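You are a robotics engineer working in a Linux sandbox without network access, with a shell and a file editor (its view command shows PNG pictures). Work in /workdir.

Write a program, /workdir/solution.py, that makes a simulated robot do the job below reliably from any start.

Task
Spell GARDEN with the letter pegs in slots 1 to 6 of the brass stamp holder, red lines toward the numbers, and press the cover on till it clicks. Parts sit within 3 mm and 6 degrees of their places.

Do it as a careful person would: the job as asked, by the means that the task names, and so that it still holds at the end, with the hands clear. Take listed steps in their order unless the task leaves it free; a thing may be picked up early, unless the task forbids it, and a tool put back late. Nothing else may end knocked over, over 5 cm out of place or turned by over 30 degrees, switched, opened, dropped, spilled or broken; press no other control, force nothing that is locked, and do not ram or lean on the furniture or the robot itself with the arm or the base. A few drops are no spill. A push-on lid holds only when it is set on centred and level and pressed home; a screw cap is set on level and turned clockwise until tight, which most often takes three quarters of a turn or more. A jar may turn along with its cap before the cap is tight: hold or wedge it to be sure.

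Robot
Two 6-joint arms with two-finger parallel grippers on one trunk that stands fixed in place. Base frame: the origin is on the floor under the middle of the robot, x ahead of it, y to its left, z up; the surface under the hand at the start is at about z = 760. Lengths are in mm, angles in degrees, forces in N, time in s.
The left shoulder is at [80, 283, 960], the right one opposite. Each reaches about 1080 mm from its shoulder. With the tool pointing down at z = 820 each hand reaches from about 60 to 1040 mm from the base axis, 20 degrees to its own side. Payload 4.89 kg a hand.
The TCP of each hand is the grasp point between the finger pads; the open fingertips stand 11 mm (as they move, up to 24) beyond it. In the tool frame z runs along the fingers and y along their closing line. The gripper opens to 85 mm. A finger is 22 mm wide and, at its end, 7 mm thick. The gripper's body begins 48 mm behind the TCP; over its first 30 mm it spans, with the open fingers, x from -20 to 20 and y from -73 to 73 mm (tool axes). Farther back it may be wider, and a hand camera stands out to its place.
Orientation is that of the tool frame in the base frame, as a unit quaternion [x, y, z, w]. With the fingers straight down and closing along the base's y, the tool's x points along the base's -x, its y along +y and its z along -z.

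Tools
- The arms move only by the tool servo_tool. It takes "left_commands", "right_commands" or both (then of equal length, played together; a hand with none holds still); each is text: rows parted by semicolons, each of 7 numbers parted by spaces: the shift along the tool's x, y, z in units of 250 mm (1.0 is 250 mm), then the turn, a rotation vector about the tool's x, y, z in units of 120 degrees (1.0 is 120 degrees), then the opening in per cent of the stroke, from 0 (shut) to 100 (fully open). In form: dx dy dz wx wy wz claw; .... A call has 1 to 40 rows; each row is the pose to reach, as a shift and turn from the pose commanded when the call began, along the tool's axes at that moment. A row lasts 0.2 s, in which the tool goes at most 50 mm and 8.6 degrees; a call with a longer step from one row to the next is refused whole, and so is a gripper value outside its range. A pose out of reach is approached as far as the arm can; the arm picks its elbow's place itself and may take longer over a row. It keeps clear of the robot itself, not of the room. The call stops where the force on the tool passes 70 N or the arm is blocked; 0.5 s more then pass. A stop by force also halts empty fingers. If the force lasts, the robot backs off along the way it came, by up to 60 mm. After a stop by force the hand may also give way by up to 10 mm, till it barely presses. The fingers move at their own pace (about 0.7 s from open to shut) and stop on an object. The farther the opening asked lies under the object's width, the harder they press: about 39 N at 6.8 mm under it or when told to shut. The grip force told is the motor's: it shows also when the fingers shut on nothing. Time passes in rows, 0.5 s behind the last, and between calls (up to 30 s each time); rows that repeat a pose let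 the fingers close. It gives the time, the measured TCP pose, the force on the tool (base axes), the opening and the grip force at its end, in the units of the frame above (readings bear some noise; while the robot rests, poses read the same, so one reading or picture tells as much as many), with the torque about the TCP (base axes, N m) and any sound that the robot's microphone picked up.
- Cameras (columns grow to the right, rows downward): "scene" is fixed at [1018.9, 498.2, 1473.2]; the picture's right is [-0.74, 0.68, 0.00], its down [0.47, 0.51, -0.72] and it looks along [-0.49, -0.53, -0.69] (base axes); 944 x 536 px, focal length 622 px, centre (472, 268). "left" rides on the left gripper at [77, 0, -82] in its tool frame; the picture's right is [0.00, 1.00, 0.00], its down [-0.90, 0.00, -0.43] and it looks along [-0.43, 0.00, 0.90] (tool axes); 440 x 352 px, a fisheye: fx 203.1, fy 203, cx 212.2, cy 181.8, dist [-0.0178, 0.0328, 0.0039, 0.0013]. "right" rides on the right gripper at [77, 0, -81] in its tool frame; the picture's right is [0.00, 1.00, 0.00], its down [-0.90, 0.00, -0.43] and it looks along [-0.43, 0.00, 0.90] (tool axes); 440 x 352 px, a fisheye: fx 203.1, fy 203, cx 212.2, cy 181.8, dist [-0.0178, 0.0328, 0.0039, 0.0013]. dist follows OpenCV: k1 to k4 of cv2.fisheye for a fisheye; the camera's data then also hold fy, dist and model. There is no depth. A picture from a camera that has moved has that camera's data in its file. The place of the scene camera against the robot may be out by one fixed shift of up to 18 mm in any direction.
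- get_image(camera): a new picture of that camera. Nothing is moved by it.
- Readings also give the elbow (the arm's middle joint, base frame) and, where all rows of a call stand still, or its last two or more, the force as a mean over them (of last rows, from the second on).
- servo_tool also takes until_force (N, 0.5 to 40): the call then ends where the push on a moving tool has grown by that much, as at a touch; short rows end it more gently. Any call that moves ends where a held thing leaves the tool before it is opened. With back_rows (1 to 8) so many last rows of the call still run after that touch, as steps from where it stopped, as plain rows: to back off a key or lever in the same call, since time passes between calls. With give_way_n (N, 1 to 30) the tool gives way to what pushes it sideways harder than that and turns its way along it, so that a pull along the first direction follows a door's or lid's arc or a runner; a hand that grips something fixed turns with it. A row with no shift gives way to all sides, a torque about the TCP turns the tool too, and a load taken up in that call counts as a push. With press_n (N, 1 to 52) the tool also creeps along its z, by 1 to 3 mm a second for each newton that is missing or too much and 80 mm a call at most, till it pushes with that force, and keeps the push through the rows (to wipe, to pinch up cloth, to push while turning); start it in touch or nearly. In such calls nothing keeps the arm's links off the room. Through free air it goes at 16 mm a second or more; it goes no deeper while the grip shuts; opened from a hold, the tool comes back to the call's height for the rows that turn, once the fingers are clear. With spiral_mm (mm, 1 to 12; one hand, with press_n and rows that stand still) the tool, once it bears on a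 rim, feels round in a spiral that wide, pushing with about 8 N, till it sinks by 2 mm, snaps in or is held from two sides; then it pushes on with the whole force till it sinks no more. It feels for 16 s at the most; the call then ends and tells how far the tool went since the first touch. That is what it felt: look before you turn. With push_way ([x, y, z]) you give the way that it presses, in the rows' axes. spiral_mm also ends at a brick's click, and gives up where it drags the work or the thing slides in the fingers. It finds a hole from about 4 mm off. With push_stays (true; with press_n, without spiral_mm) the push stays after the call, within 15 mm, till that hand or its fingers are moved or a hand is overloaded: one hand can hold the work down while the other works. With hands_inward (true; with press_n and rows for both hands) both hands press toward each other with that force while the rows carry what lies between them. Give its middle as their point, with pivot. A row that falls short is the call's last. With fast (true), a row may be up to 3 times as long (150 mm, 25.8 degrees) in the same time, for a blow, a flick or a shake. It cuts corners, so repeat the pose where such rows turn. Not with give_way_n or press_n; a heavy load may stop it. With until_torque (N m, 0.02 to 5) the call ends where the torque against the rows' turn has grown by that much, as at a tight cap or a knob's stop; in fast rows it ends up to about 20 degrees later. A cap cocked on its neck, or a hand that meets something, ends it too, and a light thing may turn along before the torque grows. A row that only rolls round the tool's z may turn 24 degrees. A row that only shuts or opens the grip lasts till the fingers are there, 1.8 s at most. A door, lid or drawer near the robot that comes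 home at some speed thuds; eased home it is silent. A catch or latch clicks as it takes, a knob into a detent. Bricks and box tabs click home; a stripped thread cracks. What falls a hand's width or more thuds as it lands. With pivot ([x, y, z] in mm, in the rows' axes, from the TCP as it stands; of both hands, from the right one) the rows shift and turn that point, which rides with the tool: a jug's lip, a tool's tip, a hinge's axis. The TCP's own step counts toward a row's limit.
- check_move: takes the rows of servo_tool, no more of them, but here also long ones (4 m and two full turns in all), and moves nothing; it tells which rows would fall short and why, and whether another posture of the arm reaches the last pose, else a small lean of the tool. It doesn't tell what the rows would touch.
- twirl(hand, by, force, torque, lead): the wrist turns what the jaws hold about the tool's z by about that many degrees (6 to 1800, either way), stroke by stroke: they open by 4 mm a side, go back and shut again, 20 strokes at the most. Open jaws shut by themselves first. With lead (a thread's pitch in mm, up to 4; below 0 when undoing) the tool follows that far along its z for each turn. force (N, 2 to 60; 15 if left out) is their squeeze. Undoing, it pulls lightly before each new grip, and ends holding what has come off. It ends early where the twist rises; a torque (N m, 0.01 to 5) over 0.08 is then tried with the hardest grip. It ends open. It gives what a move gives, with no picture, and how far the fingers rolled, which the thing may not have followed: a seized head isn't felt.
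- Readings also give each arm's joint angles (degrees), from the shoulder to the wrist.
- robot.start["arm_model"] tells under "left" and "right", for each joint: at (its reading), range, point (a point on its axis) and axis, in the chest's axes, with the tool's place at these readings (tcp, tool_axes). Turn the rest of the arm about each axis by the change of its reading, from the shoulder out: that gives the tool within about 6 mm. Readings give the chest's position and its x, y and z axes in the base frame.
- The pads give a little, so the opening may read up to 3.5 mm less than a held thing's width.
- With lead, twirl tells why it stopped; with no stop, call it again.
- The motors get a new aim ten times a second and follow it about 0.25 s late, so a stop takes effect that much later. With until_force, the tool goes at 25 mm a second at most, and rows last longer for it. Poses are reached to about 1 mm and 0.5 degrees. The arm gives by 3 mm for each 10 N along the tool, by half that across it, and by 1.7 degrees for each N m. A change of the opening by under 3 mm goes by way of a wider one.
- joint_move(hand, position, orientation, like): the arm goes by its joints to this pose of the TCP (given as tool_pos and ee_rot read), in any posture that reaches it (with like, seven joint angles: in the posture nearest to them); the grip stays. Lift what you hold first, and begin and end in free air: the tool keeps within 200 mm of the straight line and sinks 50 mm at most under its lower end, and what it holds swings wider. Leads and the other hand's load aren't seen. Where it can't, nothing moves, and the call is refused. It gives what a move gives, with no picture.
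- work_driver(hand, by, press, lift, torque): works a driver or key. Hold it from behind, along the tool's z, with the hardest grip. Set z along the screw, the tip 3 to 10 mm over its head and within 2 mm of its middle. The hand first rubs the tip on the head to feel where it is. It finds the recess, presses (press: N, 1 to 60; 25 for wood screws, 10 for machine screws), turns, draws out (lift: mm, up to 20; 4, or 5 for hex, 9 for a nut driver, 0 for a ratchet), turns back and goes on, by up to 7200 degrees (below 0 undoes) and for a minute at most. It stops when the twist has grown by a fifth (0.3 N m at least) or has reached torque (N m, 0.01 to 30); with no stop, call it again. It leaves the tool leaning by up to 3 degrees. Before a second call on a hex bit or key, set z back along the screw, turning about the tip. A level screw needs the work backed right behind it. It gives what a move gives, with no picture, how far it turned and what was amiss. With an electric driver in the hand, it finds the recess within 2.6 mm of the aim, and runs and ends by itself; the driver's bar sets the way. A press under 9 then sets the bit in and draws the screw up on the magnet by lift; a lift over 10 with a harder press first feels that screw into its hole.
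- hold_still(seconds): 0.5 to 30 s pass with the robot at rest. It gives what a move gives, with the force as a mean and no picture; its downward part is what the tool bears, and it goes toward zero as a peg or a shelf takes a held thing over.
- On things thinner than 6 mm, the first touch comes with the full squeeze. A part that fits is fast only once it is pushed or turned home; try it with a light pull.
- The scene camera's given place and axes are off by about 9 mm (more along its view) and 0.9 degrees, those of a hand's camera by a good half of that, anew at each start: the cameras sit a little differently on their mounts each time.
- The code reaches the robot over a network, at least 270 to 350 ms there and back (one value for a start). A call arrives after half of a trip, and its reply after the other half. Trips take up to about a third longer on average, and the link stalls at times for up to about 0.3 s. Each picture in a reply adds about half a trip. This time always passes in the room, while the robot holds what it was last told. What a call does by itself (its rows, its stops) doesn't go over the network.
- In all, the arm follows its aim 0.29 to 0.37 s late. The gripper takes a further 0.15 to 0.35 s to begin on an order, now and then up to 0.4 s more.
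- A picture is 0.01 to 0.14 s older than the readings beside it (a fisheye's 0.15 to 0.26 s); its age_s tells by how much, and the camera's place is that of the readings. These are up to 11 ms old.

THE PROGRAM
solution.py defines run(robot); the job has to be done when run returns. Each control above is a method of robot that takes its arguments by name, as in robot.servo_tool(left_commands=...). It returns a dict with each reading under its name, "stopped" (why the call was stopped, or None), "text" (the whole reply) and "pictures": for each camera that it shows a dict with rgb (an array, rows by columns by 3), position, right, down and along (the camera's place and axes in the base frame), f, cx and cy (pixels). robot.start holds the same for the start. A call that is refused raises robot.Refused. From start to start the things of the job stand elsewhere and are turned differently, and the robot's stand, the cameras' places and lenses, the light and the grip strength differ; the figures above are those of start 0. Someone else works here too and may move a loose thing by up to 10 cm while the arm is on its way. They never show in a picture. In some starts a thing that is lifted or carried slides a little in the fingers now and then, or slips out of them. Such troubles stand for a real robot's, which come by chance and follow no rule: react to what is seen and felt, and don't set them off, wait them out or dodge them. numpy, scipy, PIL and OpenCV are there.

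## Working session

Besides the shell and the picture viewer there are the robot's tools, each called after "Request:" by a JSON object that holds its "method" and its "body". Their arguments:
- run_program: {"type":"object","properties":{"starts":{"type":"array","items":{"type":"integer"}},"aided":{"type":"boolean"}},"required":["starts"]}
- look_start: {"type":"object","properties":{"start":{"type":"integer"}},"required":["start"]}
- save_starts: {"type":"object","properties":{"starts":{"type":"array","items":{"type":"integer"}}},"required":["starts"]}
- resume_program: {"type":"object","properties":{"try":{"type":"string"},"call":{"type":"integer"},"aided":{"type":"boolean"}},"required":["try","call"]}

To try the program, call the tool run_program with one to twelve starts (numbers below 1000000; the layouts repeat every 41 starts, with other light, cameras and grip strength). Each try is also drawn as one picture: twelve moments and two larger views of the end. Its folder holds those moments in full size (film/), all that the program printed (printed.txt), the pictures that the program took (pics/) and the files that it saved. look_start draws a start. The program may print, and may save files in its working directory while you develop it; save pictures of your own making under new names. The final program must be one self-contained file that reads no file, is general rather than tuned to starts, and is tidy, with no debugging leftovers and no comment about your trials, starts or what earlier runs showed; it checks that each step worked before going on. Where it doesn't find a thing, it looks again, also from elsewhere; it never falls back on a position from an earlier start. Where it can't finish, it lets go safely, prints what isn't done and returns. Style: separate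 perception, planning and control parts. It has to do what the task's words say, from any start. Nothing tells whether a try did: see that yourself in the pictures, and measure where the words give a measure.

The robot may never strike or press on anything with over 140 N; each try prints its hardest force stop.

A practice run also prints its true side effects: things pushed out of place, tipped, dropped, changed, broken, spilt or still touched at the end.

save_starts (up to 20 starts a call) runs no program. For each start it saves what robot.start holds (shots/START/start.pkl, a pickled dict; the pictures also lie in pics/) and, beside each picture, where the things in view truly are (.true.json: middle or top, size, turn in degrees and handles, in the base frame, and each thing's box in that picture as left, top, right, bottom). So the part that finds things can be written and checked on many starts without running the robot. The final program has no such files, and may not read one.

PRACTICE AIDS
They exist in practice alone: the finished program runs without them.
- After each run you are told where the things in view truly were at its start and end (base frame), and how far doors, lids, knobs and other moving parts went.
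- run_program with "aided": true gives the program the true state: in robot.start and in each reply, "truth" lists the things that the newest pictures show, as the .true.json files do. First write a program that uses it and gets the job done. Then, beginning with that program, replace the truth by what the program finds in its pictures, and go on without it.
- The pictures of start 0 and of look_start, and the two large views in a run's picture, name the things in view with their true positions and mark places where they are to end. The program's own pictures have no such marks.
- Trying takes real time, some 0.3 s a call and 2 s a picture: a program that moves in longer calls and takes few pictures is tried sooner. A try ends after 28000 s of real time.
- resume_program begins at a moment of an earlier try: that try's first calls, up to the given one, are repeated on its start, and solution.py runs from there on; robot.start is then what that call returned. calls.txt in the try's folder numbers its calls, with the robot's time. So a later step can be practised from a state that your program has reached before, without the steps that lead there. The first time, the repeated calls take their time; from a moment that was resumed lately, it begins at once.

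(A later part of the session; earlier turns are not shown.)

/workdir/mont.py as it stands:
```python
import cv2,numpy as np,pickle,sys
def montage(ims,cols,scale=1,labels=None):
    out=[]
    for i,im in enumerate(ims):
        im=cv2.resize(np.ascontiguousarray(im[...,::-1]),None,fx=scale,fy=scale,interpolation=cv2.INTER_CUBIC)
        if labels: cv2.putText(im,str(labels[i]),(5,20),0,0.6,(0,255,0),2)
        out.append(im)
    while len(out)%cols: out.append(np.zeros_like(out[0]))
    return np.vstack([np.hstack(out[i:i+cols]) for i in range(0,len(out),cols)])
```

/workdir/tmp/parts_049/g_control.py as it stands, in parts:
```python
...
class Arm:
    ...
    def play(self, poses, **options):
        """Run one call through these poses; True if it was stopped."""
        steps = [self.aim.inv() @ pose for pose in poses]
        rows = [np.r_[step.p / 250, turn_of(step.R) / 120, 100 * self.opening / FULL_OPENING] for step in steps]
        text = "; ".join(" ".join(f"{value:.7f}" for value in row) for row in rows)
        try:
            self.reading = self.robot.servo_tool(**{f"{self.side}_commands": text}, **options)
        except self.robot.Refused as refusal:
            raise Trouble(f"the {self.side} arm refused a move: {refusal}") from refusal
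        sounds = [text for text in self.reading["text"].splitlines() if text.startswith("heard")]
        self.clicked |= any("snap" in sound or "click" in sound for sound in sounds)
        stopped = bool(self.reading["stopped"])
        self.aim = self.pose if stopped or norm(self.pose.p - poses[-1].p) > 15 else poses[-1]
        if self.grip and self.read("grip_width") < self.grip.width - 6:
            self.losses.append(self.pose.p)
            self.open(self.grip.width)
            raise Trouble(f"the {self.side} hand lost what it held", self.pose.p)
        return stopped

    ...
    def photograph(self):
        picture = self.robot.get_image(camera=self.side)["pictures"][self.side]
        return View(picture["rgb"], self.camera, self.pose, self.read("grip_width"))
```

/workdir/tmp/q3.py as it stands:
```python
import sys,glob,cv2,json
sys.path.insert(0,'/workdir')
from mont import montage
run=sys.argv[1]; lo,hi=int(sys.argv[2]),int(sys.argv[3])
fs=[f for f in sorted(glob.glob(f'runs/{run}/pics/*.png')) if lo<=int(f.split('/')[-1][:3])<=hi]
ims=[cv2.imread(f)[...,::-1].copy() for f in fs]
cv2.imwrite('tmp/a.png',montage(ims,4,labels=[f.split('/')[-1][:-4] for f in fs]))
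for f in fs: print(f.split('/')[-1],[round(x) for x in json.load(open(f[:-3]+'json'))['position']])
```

View /workdir/tmp/a.png

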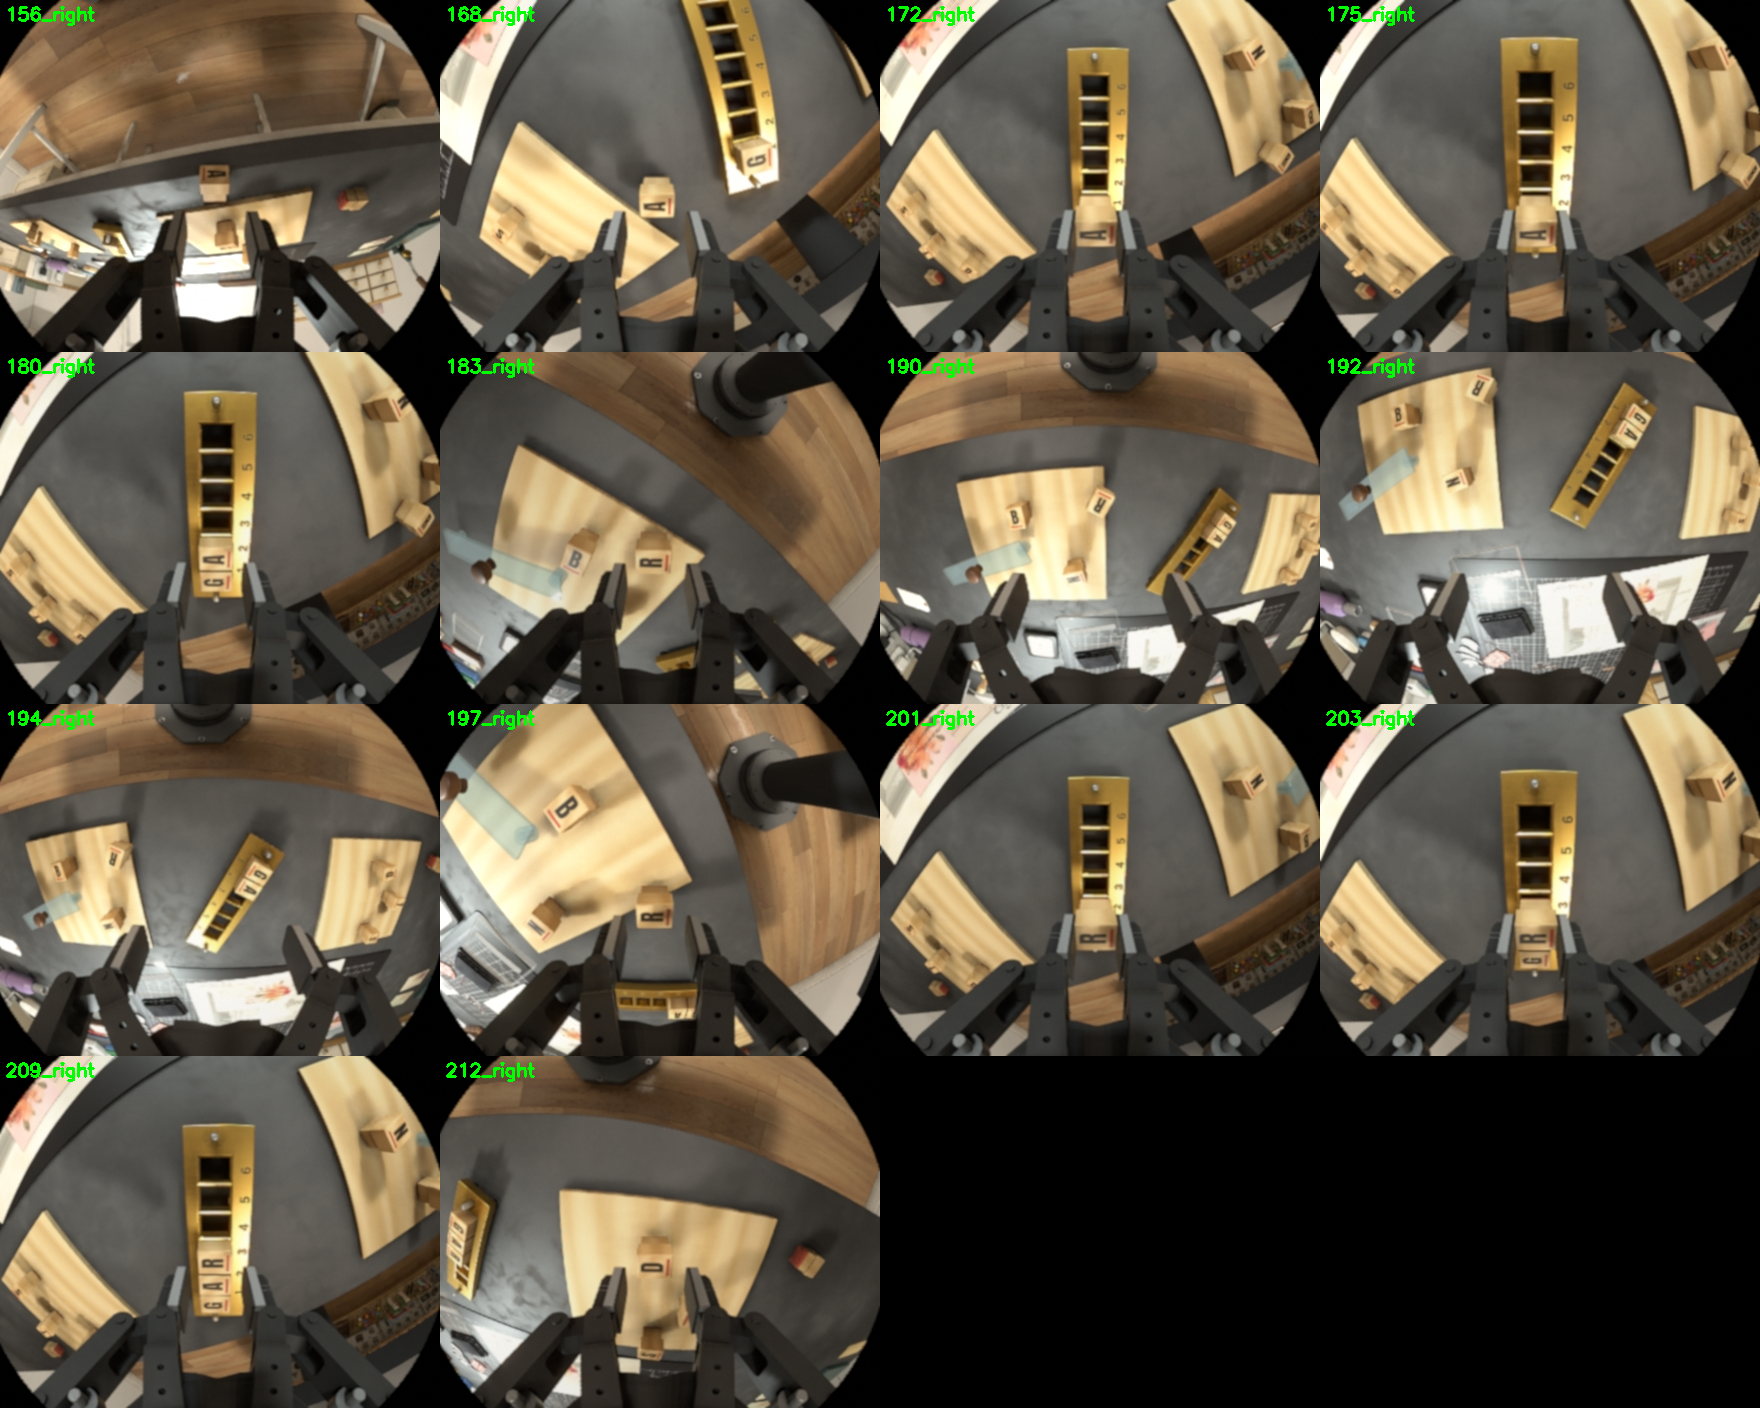

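```bash
cd /workdir; python tmp/q3.py 049_start1038 76 134; sed -n 58,117p runs/049_start1038/calls.txt | tr '\n' ';' | sed 's/servo_tool/m/g; s/get_image/PIC/g'
```

```text
078_left.png [511, 137, 950]
081_left.png [509, 136, 916]
083_left.png [549, 70, 1001]
085_left.png [508, 134, 951]
088_left.png [509, 134, 915]
090_left.png [551, 69, 1002]
092_left.png [510, 137, 951]
095_left.png [510, 138, 915]
097_left.png [550, 69, 1000]
099_left.png [510, 136, 951]
102_left.png [508, 136, 916]
104_left.png [550, 70, 1001]
111_left.png [541, 8, 1001]
113_left.png [659, 69, 1002]
116_left.png [541, 127, 1001]
121_right.png [677, 0, 924]
126_right.png [644, 64, 951]
128_right.png [646, 63, 915]
134_right.png [645, 61, 924]
58 138.4 s m;59 140.2 s m;60 144.2 s m;61 144.5 s PIC;62 147.7 s m;63 147.9 s PIC;64 151.3 s m;65 151.6 s PIC;66 154.7 s m;67 155.0 s PIC;68 158.2 s m;69 158.5 s PIC;70 161.9 s m;71 162.2 s PIC;72 165.2 s m;73 165.5 s PIC;74 168.7 s m;75 169.0 s PIC;76 172.4 s m;77 172.7 s PIC;78 175.7 s m;79 176.0 s PIC;80 179.2 s m;81 179.5 s PIC;82 182.9 s m;83 183.2 s PIC;84 185.9 s m;85 190.6 s m;86 192.2 s m;87 193.9 s m;88 196.3 s m;89 196.6 s PIC;90 198.8 s m;91 199.1 s PIC;92 201.2 s m;93 201.5 s PIC;94 209.6 s m;95 214.9 s m;96 217.1 s m;97 217.4 s PIC;98 220.9 s m;99 222.4 s m;100 226.4 s m;101 226.7 s PIC;102 229.9 s m;103 230.2 s PIC;104 231.8 s m;105 235.4 s m;106 237.4 s m;107 239.2 s m;108 239.5 s PIC;109 245.1 s m;110 246.9 s m;111 252.1 s m;112 253.6 s m;113 253.9 s PIC;114 258.7 s m;115 259.0 s PIC;116 263.9 s m;117 264.2 s PIC;
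```

View /workdir/tmp/a.png

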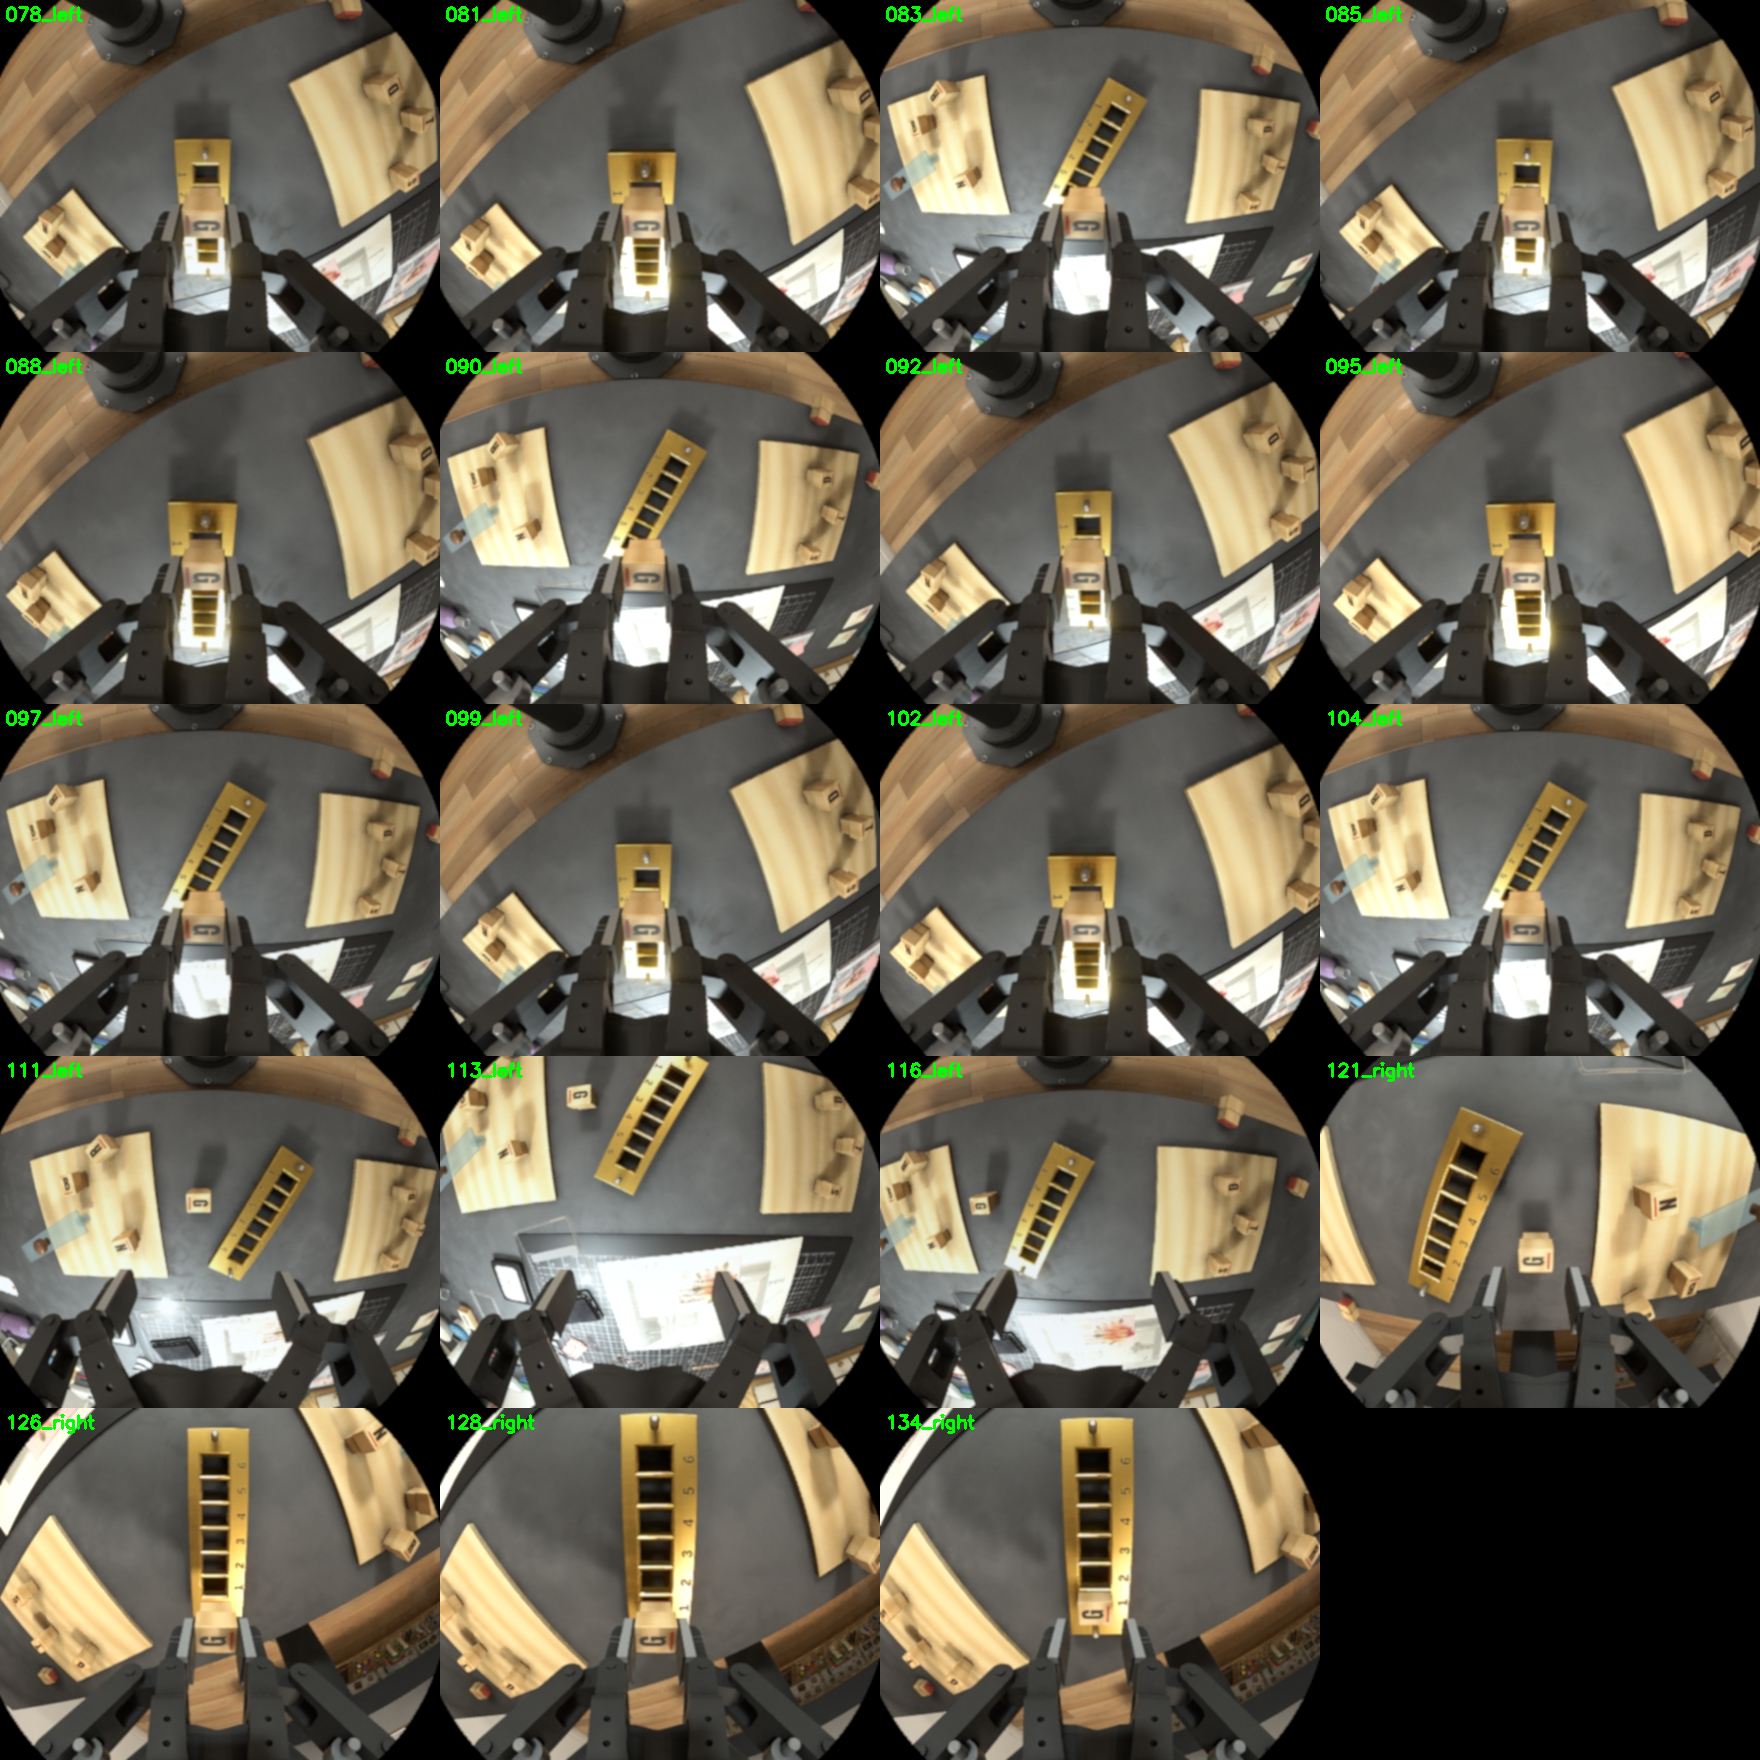

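```bash
cd /workdir; cat parts/d_holder.py; cat runs/049_start1038/pics/081_left.json
```

```text
# ======================================================================================
# Perception: the holder, the cameras' mounts, the cover, the bare table
# ======================================================================================

def top_face_edges(x0, x1, y0, y1, z, hole=False):
    """The four sides of a level rectangle, facing out of a face or into a hole."""
    corners = np.array([(x0, y0, z), (x1, y0, z), (x1, y1, z), (x0, y1, z)], float)
    outward = np.array([(0, -1, 0), (1, 0, 0), (0, 1, 0), (-1, 0, 0)]) * (-1 if hole else 1)
    return [(corners[i], corners[(i + 1) % 4], UP, outward[i]) for i in range(4)]


def brighter_inside(inner, outer):
    return (inner - outer) @ np.float32([0.5, 0.5, 0])


SLOT_HALF, SLOT_LIP = (9.5, 11.4), -1.0
SLOT_PLACES = [seat(slot).p[0] for slot in range(len(WORD))]
HOLDER_BODY = Outline(top_face_edges(-88, 88, -25, 25, 0), 4.0, brighter_inside)


@lru_cache(maxsize=None)
def holder_outline(filled, only_across=False):
    edges = top_face_edges(-88, 88, -28, 22, 0)
    for slot, x in enumerate(SLOT_PLACES):
        if slot not in filled:
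            edges += top_face_edges(x - SLOT_HALF[0], x + SLOT_HALF[0], -SLOT_HALF[1], SLOT_HALF[1], SLOT_LIP, True)
    heads = sum((PEG.at(seat(slot))[:1] for slot in filled), NOTHING)
    return Outline(edges[1::2] if only_across else edges, 5.0, brighter_inside, solid=heads.grown(np.array([0, 6, 0])))


def spot_holder(view, table, filled=()):
    """A rough pose of the holder's body in one view, up to a half turn, and how well it suits."""
    points = view.level_patch(table + HOLDER_HEIGHT)
    rgb, seen = view.colours_at(points)
    brass = ramp(tint(rgb, YELLOWNESS), 0.1, 0.5) * seen
    light = (ramp(rgb[..., 0] / (blurred(rgb[..., 0], 8) + 10), 0.4, 1.2) - 0.75) * seen

    def body(u, v):
        return patch(within(u, v, 88, 25), within(u, v, 98, 35) & ~within(u, v, 90, 27))

    def slots(u, v):
        return patch(within(u, v, 88, 25) & ~within(u, v, 67, 16), within(u, v, 65, 9))

    return best_match(points, (brass, body)) if filled else best_match(points, (brass, body), (light, slots))


def both_ways(body):
    """The two poses of the holder that have this body."""
    return [body @ Pose(R=rot_z(turn)) @ Pose([0, 3, 0]) for turn in (0, 180)]


def fit_outline(outline, views, pose, spread, reaches, screens=NOTHING):
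    return fit(pose, spread, reaches, lambda at, reach: [outline.marks(view, at, reach, screens) for view in views])


def calibrate(camera, views, bodies, table):
    """Set a camera's mount from its views of the empty holder and the rough body found in each.

    Gives the holder's pose and the least share of its edge points that agree in a view.
    """
    spread = np.array([5, 5, 6, 0.6, 0.6, 0.6, 20, 20, 1.5, 0, 0, 5])

    def adjust(outline, origin, starts, step):
        for reach in (3, 3, 2, 2):
            marks = [outline.marks(view, start, reach) for view, start in zip(views, starts)]
            step = settle(lambda s: np.concatenate([m(origin.nudged(s[6:]), camera.given_mount.nudged(s[:6]))
                                                    for m in marks]), spread, step)
            camera.mount, starts = camera.given_mount.nudged(step[:6]), [origin.nudged(step[6:])] * len(views)
        return min(agreement(outline, [view], starts[0]) for view in views), starts[0], step

    level = bodies[0].at_height(table + HOLDER_HEIGHT)
    bodies = [body @ Pose(R=rot_z(180 * (abs(wrap(body.yaw - level.yaw)) > 90))) for body in bodies]
    bodies = [fit_outline(HOLDER_BODY, [view], body, [6, 6, 8, 0, 0, 3], (10, 6, 3, 2))
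              for view, body in zip(views, bodies)]
    _, body, step = adjust(HOLDER_BODY, level, bodies, np.zeros(12))
    holder = max(both_ways(body), key=lambda pose: agreement(holder_outline(()), views, pose))
    step = np.r_[step[:6], 0, 0, step[8], 0, 0, 0]
    share, holder, _ = adjust(holder_outline(()), holder.at_height(level.p[2]), [holder] * len(views), step)
    return holder, share


def bluer_inside(inner, outer):
    """The clear plate lets a part of what lies behind it through and adds a pale blue of its own."""
    own = inner - 0.35 * outer
    veiled = ramp(tint(own, BLUENESS), -0.1, -0.02) * ramp(own[..., 1] / (inner[..., 1] + 10), 0.2, 0.4)
    return veiled * norm(inner - outer) * ramp(tint(inner, BLUENESS) - tint(outer, BLUENESS), -0.005, 0.03)


def browner_inside(inner, outer):
    return norm(inner - outer) * ramp(tint(inner, REDNESS) - tint(outer, REDNESS), -0.01, 0.02)


PLATE_OUTLINE = Outline(box_edges(COVER[:1]), 4.0, bluer_inside, rim_only=True, solid=COVER[1:2].grown(1.0))
PLATE_TOP = Outline(top_face_edges(-87, 87, -17, 17, 0)[::2], 4.0, brighter_inside, solid=COVER[1:2].grown(1.0))


def knob_outline(view, cover):
    """The rim of the knob's head as the view sees it."""
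    sight = unit(cover.inv()(view.eye.p) - KNOB)
    side, edges = unit(np.cross(sight, [1, 0.01, 0])), []
    for way in (rot(sight * angle) @ side for angle in range(0, 360, 15)):
        if way[2] > -0.6:
            point = max((np.r_[radius * unit(way[:2]), height] for radius, height in KNOB_RINGS), key=way.dot)
            edges.append((point - np.cross(sight, way), point + np.cross(sight, way), sight, way))
    return Outline(edges, 4.0, browner_inside, solid=COVER[:1])


def fit_cover(views, pose, spread, reaches=(6, 4, 2, 2)):
    """The cover's pose fitted to the views, and the shares of the plate's and the knob's edge points that agree."""
    def measure(at, reach):
        return [outline.marks(view, at, reach) for view in views for outline in (PLATE_OUTLINE, knob_outline(view, at))]

    pose = fit(pose, spread, reaches, measure)
    knob = np.concatenate([knob_outline(view, pose).marks(view, pose, 2.0).hits(pose) for view in views])
    return pose, agreement(PLATE_OUTLINE, views, pose), knob.sum() / max(len(knob), 12)


def refine_cover(views, pose):
    """Fit a cover that may lie rolled about its length, and rate the fit; on its feet it has no roll."""
    pose, plate, knob = fit_cover(views, pose, [4, 4, 4, 12, 3, 2], (6, 6, 4, 2, 2))
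    roll = heading(pose.R[2, [2, 1]])
    if abs(roll) < 9:
        pose, plate, knob = fit_cover(views, pose @ Pose(R=rot([-roll, 0, 0])), [3, 3, 3, 0, 3, 2])
    return pose, np.sqrt(plate * knob)


def find_held_cover(view, expected):
    """The pose of the held cover, which may have turned or slid in the fingers; None if the view doesn't show it.

    So close by, the near side of the plate shows as a band, and both edges of that band are fitted.
    """
    def measure(at, reach):
        return [outline.marks(view, at, reach) for outline in (PLATE_OUTLINE, PLATE_TOP, knob_outline(view, at))]

    def rating(pose):
        return 0.6 * agreement(PLATE_OUTLINE, [view], pose) + 0.4 * agreement(PLATE_TOP, [view], pose)

    starts = (expected @ Pose([0, aside, 0], rot_z(turn))
              for aside, turn in grid((0, -2.5, 2.5), (0, -3, 3, -6, 6, -10, 10)))
    pose = max((fit(start, [1, 1.5, 1, 0, 1.5, 3], (3, 2, 2), measure) for start in starts), key=rating)
    return pose if rating(pose) > 0.4 else None


def spot_cover(view, table, roll):
    """A rough pose of the cover in one view, on its feet or rolled onto a side, and how well it suits."""
    attitude = Pose(R=rot([roll, 0, 0]))
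    _, knob_aside, knob_above = attitude(KNOB)
    points = view.level_patch(table + BOARD_HEIGHT / 2 - COVER.at(attitude).corners[..., 2].min())
    rgb, seen = view.colours_at(points)
    blue = (ramp(tint(rgb, BLUENESS), 0.0, 0.1) + ramp(tint(rgb, BLUENESS), -0.15, 0.0) - 1) * seen
    rgb, seen = view.colours_at(points + knob_above * UP)
    brown = ramp(tint(rgb, REDNESS), 0.01, 0.07) * ramp(tint(rgb, WARMTH), 0.08, 0.2) * seen

    def plate(u, v):
        inside = within(u, v, 85, 4 if roll else 15) & (np.abs(u) > 18)
        return patch(inside, within(u, v, 97, 27) & ~within(u, v, 90, 20))

    def knob(u, v):
        away = np.hypot(u, v - knob_aside)
        return patch(away < 11, np.abs(away - 21) < 4)

    pose, score = best_match(points, (blue, plate), (brown, knob))
    return pose @ attitude, score


def cover_guesses(views, table):
    """Rough poses of the cover, from the best matches in the single views."""
    spotted = [(*spot_cover(view, table, roll), view, roll) for view in views for roll in (0, 90, -90)]
    for pose, score, view, roll in sorted(spotted, key=lambda entry: -entry[1])[:9]:
        for more in (-28, 0, 28) if roll else (0,):
            if score > 0.15:
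                yield fit_cover([view], pose @ Pose(R=rot([more, 0, 0])), [8, 8, 3, 0, 0, 3])[0]


def find_cover(views, table, expected=None, least_rating=0.4):
    """The cover's pose, if the views show it so well."""
    starts = itertools.chain([expected] if expected else [], cover_guesses(views, table))
    fits = [refine_cover(best_views(views, start.p, 4) or views, start) for start in starts]
    fits = [(pose, rating) for pose, rating in fits
            if rating > least_rating and -15 < COVER.at(pose).corners[..., 2].min() - table < 40]
    return max(fits, key=lambda fitted: fitted[1])[0] if fits else None


def even_spots(views, table):
    """Places where the table or a board is flat and plain for some way around."""
    disc = np.array([point for point in grid(*[range(-27, 28, 3)] * 2, [0]) if norm(point) < 28])
    spots = []
    for spot in grid(range(540, 741, 20), range(-540, 601, 20), [table]):
        steepness = [np.percentile(norm(sample(view.slopes, view.project(spot + disc))), 98)
                     for view in best_views(views, spot, 2) if view.shows(spot + disc).all()]
        if min(steepness, default=1.0) < 0.045:
            spots.append(spot)
    return spots
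{"position": [509.1, 136.0, 915.9], "right": [0.4646, 0.8856, -0.0008], "down": [0.8007, -0.4197, 0.4275], "along": [0.3782, -0.1993, -0.904], "f": 203.1, "cx": 212.2, "cy": 181.8, "fy": 203.0, "dist": [-0.0178, 0.0328, 0.0039, 0.0013], "model": "fisheye", "age_s": 0.255}
```

```bash
cd /workdir; cat parts/c_views.py
```

```text
# ======================================================================================
# Perception: pictures and the fitting of shapes to them
# ======================================================================================

class Camera:
    """A hand's fisheye camera; mount is its pose in the tool frame."""

    FIELD = 60.0

    def __init__(self, picture, tool):
        axes = np.array([picture["right"], picture["down"], picture["along"]]).T
        self.given_mount = tool.inv() @ Pose(picture["position"], Rotation.from_matrix(axes).as_matrix())
        self.mount = self.given_mount
        self.focal = np.array([picture["f"], picture["fy"]], np.float32)
        self.centre = np.array([picture["cx"], picture["cy"]], np.float32)
        self.dist = np.array(picture["dist"], np.float32)
        rows, columns = picture["rgb"].shape[:2]
        self.rays = self.directions(grid(range(rows), range(columns))[:, ::-1]).reshape(rows, columns, 3)
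        self.field = np.pad(np.float32(self.rays[3:-3, 3:-3, 2] > np.cos(np.radians(self.FIELD))), 3)

    def spread(self, angle):
        k, square = self.dist, angle * angle
        return angle * (1 + square * (k[0] + square * (k[1] + square * (k[2] + square * k[3]))))

    def pixels(self, points):
        radius = np.sqrt(points[..., 0] ** 2 + points[..., 1] ** 2) + 1e-6
        scale = self.spread(np.arctan2(radius, points[..., 2])) / radius
        return points[..., :2] * scale[..., None] * self.focal + self.centre

    def directions(self, pixels):
        flat = (pixels - self.centre) / self.focal
        angles = np.linspace(0, np.pi / 2, 400)
        angle = np.interp(norm(flat), self.spread(angles), angles)[..., None]
        return np.concatenate([unit(flat) * np.sin(angle), np.cos(angle)], -1)


def sample(image, pixels):
    """The image's values at these (column, row) places; zero outside it."""
    places = pixels.reshape(-1, 2).astype(np.float32)
    padded = np.resize(places, (len(places) // 512 + 1, 512, 2))
    values = cv2.remap(image, padded, None, cv2.INTER_LINEAR).reshape((-1,) + image.shape[2:])
    return values[:len(places)].reshape(pixels.shape[:-1] + image.shape[2:])


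def blurred(image, sigma):
    return cv2.GaussianBlur(image, (0, 0), sigma)


def ramp(value, low, high):
    """0 at low, 1 at high, level beyond them."""
    return np.clip((value - low) / (high - low), 0, 1)


def tint(rgb, weights):
    """A mix of the colour channels, as a share of the brightness."""
    return rgb @ np.float32(weights) / (rgb.max(-1) + 30)


REDNESS, WARMTH, YELLOWNESS, BLUENESS = (1, -2, 1), (1, 0, -1), (0, 1, -1), (-1, 0.6, 0.4)


class View:
    """A picture from a hand, with the tool's pose and opening at that time."""

    def __init__(self, rgb, camera, tool, opening):
        self.camera, self.tool, self.gripper = camera, tool, hand(round(opening))[:7].grown(0.5)
        self.rgb = self.balanced(rgb.astype(np.float32))

    @staticmethod
    def balanced(rgb):
        """Take out the colour cast: the table and the gripper are grey."""
        greyish = (np.ptp(rgb, axis=2) < 0.25 * rgb.max(2)) & (rgb.max(2) > 30) & (rgb.max(2) < 170)
        if greyish.sum() < 500:
            return rgb
        cast = np.median(rgb[greyish] / rgb[greyish].mean(1, keepdims=True), axis=0)
        return np.minimum(rgb * (cast.max() / cast), 255)

    @property
    def eye(self):
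        return self.tool @ self.camera.mount

    def project(self, points, mount=None):
        eye = self.eye if mount is None else self.tool @ mount
        return self.camera.pixels((points - eye.p.astype(points.dtype)) @ eye.R.astype(points.dtype))

    def ray(self, pixel):
        return self.eye.R @ self.camera.directions(np.asarray(pixel, float))

    def meet(self, pixel, z):
        """Where the pixel's ray comes to this height."""
        ray = self.ray(pixel)
        return self.eye.p + ray * (z - self.eye.p[2]) / min(ray[2], -0.05)

    @cached_property
    def open_field(self):
        """1 where the picture shows the room, 0 where it shows the hand or the lens's rim."""
        mount, rays = self.camera.mount, self.camera.rays[::2, ::2]
        hidden = self.gripper.hide(mount.p, mount(300 * rays.reshape(-1, 3))).reshape(rays.shape[:2])
        return cv2.resize(np.float32(~hidden), self.rgb.shape[1::-1]) * self.camera.field

    @cached_property
    def cues(self):
        """Per pixel: how wooden, how red, how green-bright, and whether the room shows."""
        redness = tint(blurred(self.rgb, 0.7), REDNESS)
        around = (cv2.medianBlur(np.uint8(np.clip(128 + 250 * redness, 0, 255)), 15) - np.float32(128)) / 250
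        red = ramp(redness - np.clip(around, -0.15, 0.1), 0.02, 0.25)
        wooden = ramp(tint(self.rgb, WARMTH), 0.04, 0.14) * ramp(redness, 0.3, 0.15)
        wooden = np.maximum(wooden, 0.7 * ramp(self.rgb[..., 0], 240, 252))
        return np.dstack([wooden, red, blurred(self.rgb[..., 1], 0.8), self.open_field])

    @cached_property
    def slopes(self):
        """Per pixel: the gradients of brightness and of warmth, along columns and rows."""
        rgb = blurred(self.rgb, 1.0)
        layers = [np.log(rgb[..., 1] + 25), 2 * tint(rgb, WARMTH)]
        return np.dstack([slope for layer in layers for slope in np.gradient(layer)[::-1]])

    def grain(self, point):
        """The size of a pixel at this point."""
        return norm(point - self.eye.p) / self.camera.focal[0]

    def shows(self, points, screens=NOTHING):
        hidden = (self.gripper.at(self.tool) + screens).hide(self.eye.p, points)
        return (sample(self.camera.field, self.project(points)) > 0.9) & ~hidden

    def level_patch(self, z):
        """A square of points at this height over which the view looks; rows run along x."""
        ticks = np.arange(-240, 240, 2.5)
        return grid(ticks, ticks, [0]).reshape(len(ticks), -1, 3) + self.meet((self.camera.centre[0], 130), z)

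    def colours_at(self, points):
        pixels = self.project(points)
        return sample(blurred(self.rgb, 0.8), pixels), sample(self.open_field, pixels) > 0.9


def best_views(views, point, count):
    """The views that show a point closest."""
    near = point + grid((-12, 12), (-12, 12), [0])
    return sorted((view for view in views if view.shows(near).all()), key=lambda view: view.grain(point))[:count]


class Outline:
    """Points on a thing's edges, and the rule by which an edge shows in a picture.

    Each point has a tangent and the normals of the two faces that meet there. contrast
    rates the step between the colours just inside and just outside the edge.
    """

    def __init__(self, edges, spacing, contrast, rim_only=False, solid=NOTHING):
        rows = []
        for a, b, one, two in np.array(edges, float):
            count = max(1, round(norm(b - a) / spacing))
            rows += [(a + (b - a) * (i + 1) / (count + 1), unit(b - a), one, two) for i in range(count)]
        self.points, self.tangents, self.one, self.two = np.array(rows).transpose(1, 0, 2)
        self.contrast, self.rim_only, self.solid = contrast, rim_only, solid.grown(-0.3)

    def marks(self, view, pose, reach, screens=NOTHING):
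        """Look across each visible edge point for the edge, up to reach pixels away."""
        eye = pose.inv()(view.eye.p)
        one, two = (np.sum((eye - self.points) * normal, 1) > 0 for normal in (self.one, self.two))
        seen = (one ^ two if self.rim_only else one | two) & ~self.solid.hide(eye, self.points)
        seen &= view.shows(pose(self.points), screens + view.gripper.grown(2.0).at(view.tool))
        points, tangents = self.points[seen], self.tangents[seen]
        outward = np.where(one[:, None], self.two, self.one)[seen]
        pixels = view.project(pose(points))
        along = view.project(pose(points + tangents)) - pixels
        across = unit(along[:, ::-1] * [1, -1])
        across *= np.sign(np.sum(across * (view.project(pose(points + outward)) - pixels), 1))[:, None]
        steps = np.arange(-reach - 1.75, reach + 1.76, 0.25)
        places = pixels[:, None] + steps[:, None] * across[:, None]
        colours = np.mean([sample(view.rgb, places + k * along[:, None]) for k in (-1.5, 0, 1.5)], 0)
        rating, steps = self.contrast(colours[:, :-6], colours[:, 6:]), steps[3:-3]
        best = (rating * (1 - 0.5 * (steps / (reach + 1)) ** 2)).argmax(1)
        peak = rating[np.arange(len(best)), best]
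        weight = np.clip(rating - 0.7 * peak[:, None], 0, None) * (np.abs(steps - steps[best, None]) < 1.3)
        offset = weight @ steps / (weight.sum(1) + 1e-6)
        found = (peak > 4) & (np.abs(steps[best]) <= reach)
        return Marks(view, points, pixels + offset[:, None] * across, across, found * ramp(peak, 0, 20))


@dataclass
class Marks:
    """Edge points of a shape and the pixels at which a view shows them."""
    view: View
    points: np.ndarray
    pixels: np.ndarray
    across: np.ndarray
    weight: np.ndarray

    def misses(self, pose, mount=None):
        return np.sum((self.view.project(pose(self.points), mount) - self.pixels) * self.across, 1)

    def __call__(self, pose, mount=None):
        return self.misses(pose, mount) * self.weight / 0.5

    def hits(self, pose):
        return (self.weight > 0) & (np.abs(self.misses(pose)) < 1.0)


def box_edges(solid):
    """The edges of upright boxes, each as (start, end, normal, normal)."""
    edges = []
    for centre, half in zip(solid.centres, solid.halves):
        for k, (s, t) in itertools.product(range(3), grid((-1, 1), (-1, 1))):
            along, one, two = np.roll(np.eye(3), k, 0) * [[1], [s], [t]]
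            middle = centre + (one + two) * half
            edges.append((middle - along * half, middle + along * half, one, two))
    return edges


def settle(residuals, spread, step):
    """Improve a step so that it zeroes the residuals, outliers aside; spread is its likely size."""
    free = np.diag(spread)[np.flatnonzero(spread)]
    x, here = np.linalg.lstsq(free.T, step, rcond=None)[0], residuals(step)
    if not here.any():
        return step
    J = np.transpose([(residuals(step + 0.02 * way) - here) / 0.02 for way in free])
    change = np.zeros(len(free))
    for _ in range(12):
        left = here + J @ change
        weight = 1 / (1 + (left / max(1.0, 2 * np.median(np.abs(left[here != 0])))) ** 2)
        change = -np.linalg.solve(J.T * weight @ J + np.eye(len(free)), J.T * weight @ here + x)
    return step + change @ free


def fit(pose, spread, reaches, measure):
    """Move a pose to agree with the terms that measure(pose, reach) gives, in ever narrower bands.

    spread is the likely error of the pose: three shifts and three turns, in its own axes.
    """
    def moved(step):
        return pose @ Pose().nudged(step)

    step = np.zeros(6)
    for reach in reaches:
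        terms = measure(moved(step), reach)
        step = settle(lambda s: np.concatenate([term(moved(s)) for term in terms]), spread, step)
    return moved(step)


def agreement(outline, views, pose, screens=NOTHING):
    """The share of the visible edge points that lie on edges in the pictures."""
    hits = np.concatenate([outline.marks(view, pose, 2.0, screens).hits(pose) for view in views])
    return hits.sum() / max(len(hits), 20)


def best_match(points, *cues):
    """The level pose that suits all cues best, up to a half turn, and how well.

    A cue is a layer over the points and a pattern, a function of the thing's own x and y.
    """
    ticks = np.arange(-100, 100.1, points[1, 0, 0] - points[0, 0, 0])
    x, y = np.meshgrid(ticks, ticks, indexing="ij")
    scores = []
    for yaw in np.radians(np.arange(0, 180, 3)):
        u, v = x * np.cos(yaw) + y * np.sin(yaw), y * np.cos(yaw) - x * np.sin(yaw)
        scores.append(np.prod([cv2.filter2D(np.float32(layer), -1, np.float32(pattern(u, v))).clip(0)
                               for layer, pattern in cues], 0))
    turn, row, column = np.unravel_index(np.argmax(scores), np.shape(scores))
    return Pose(points[row, column], rot_z(3 * turn)), scores[turn][row, column] ** (1 / len(cues))


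def patch(inside, outside):
    """A pattern that averages over one region and takes off the average over another."""
    return inside / inside.sum() - outside / outside.sum()


def within(u, v, half_u, half_v):
    return (np.abs(u) < half_u) & (np.abs(v) < half_v)
```

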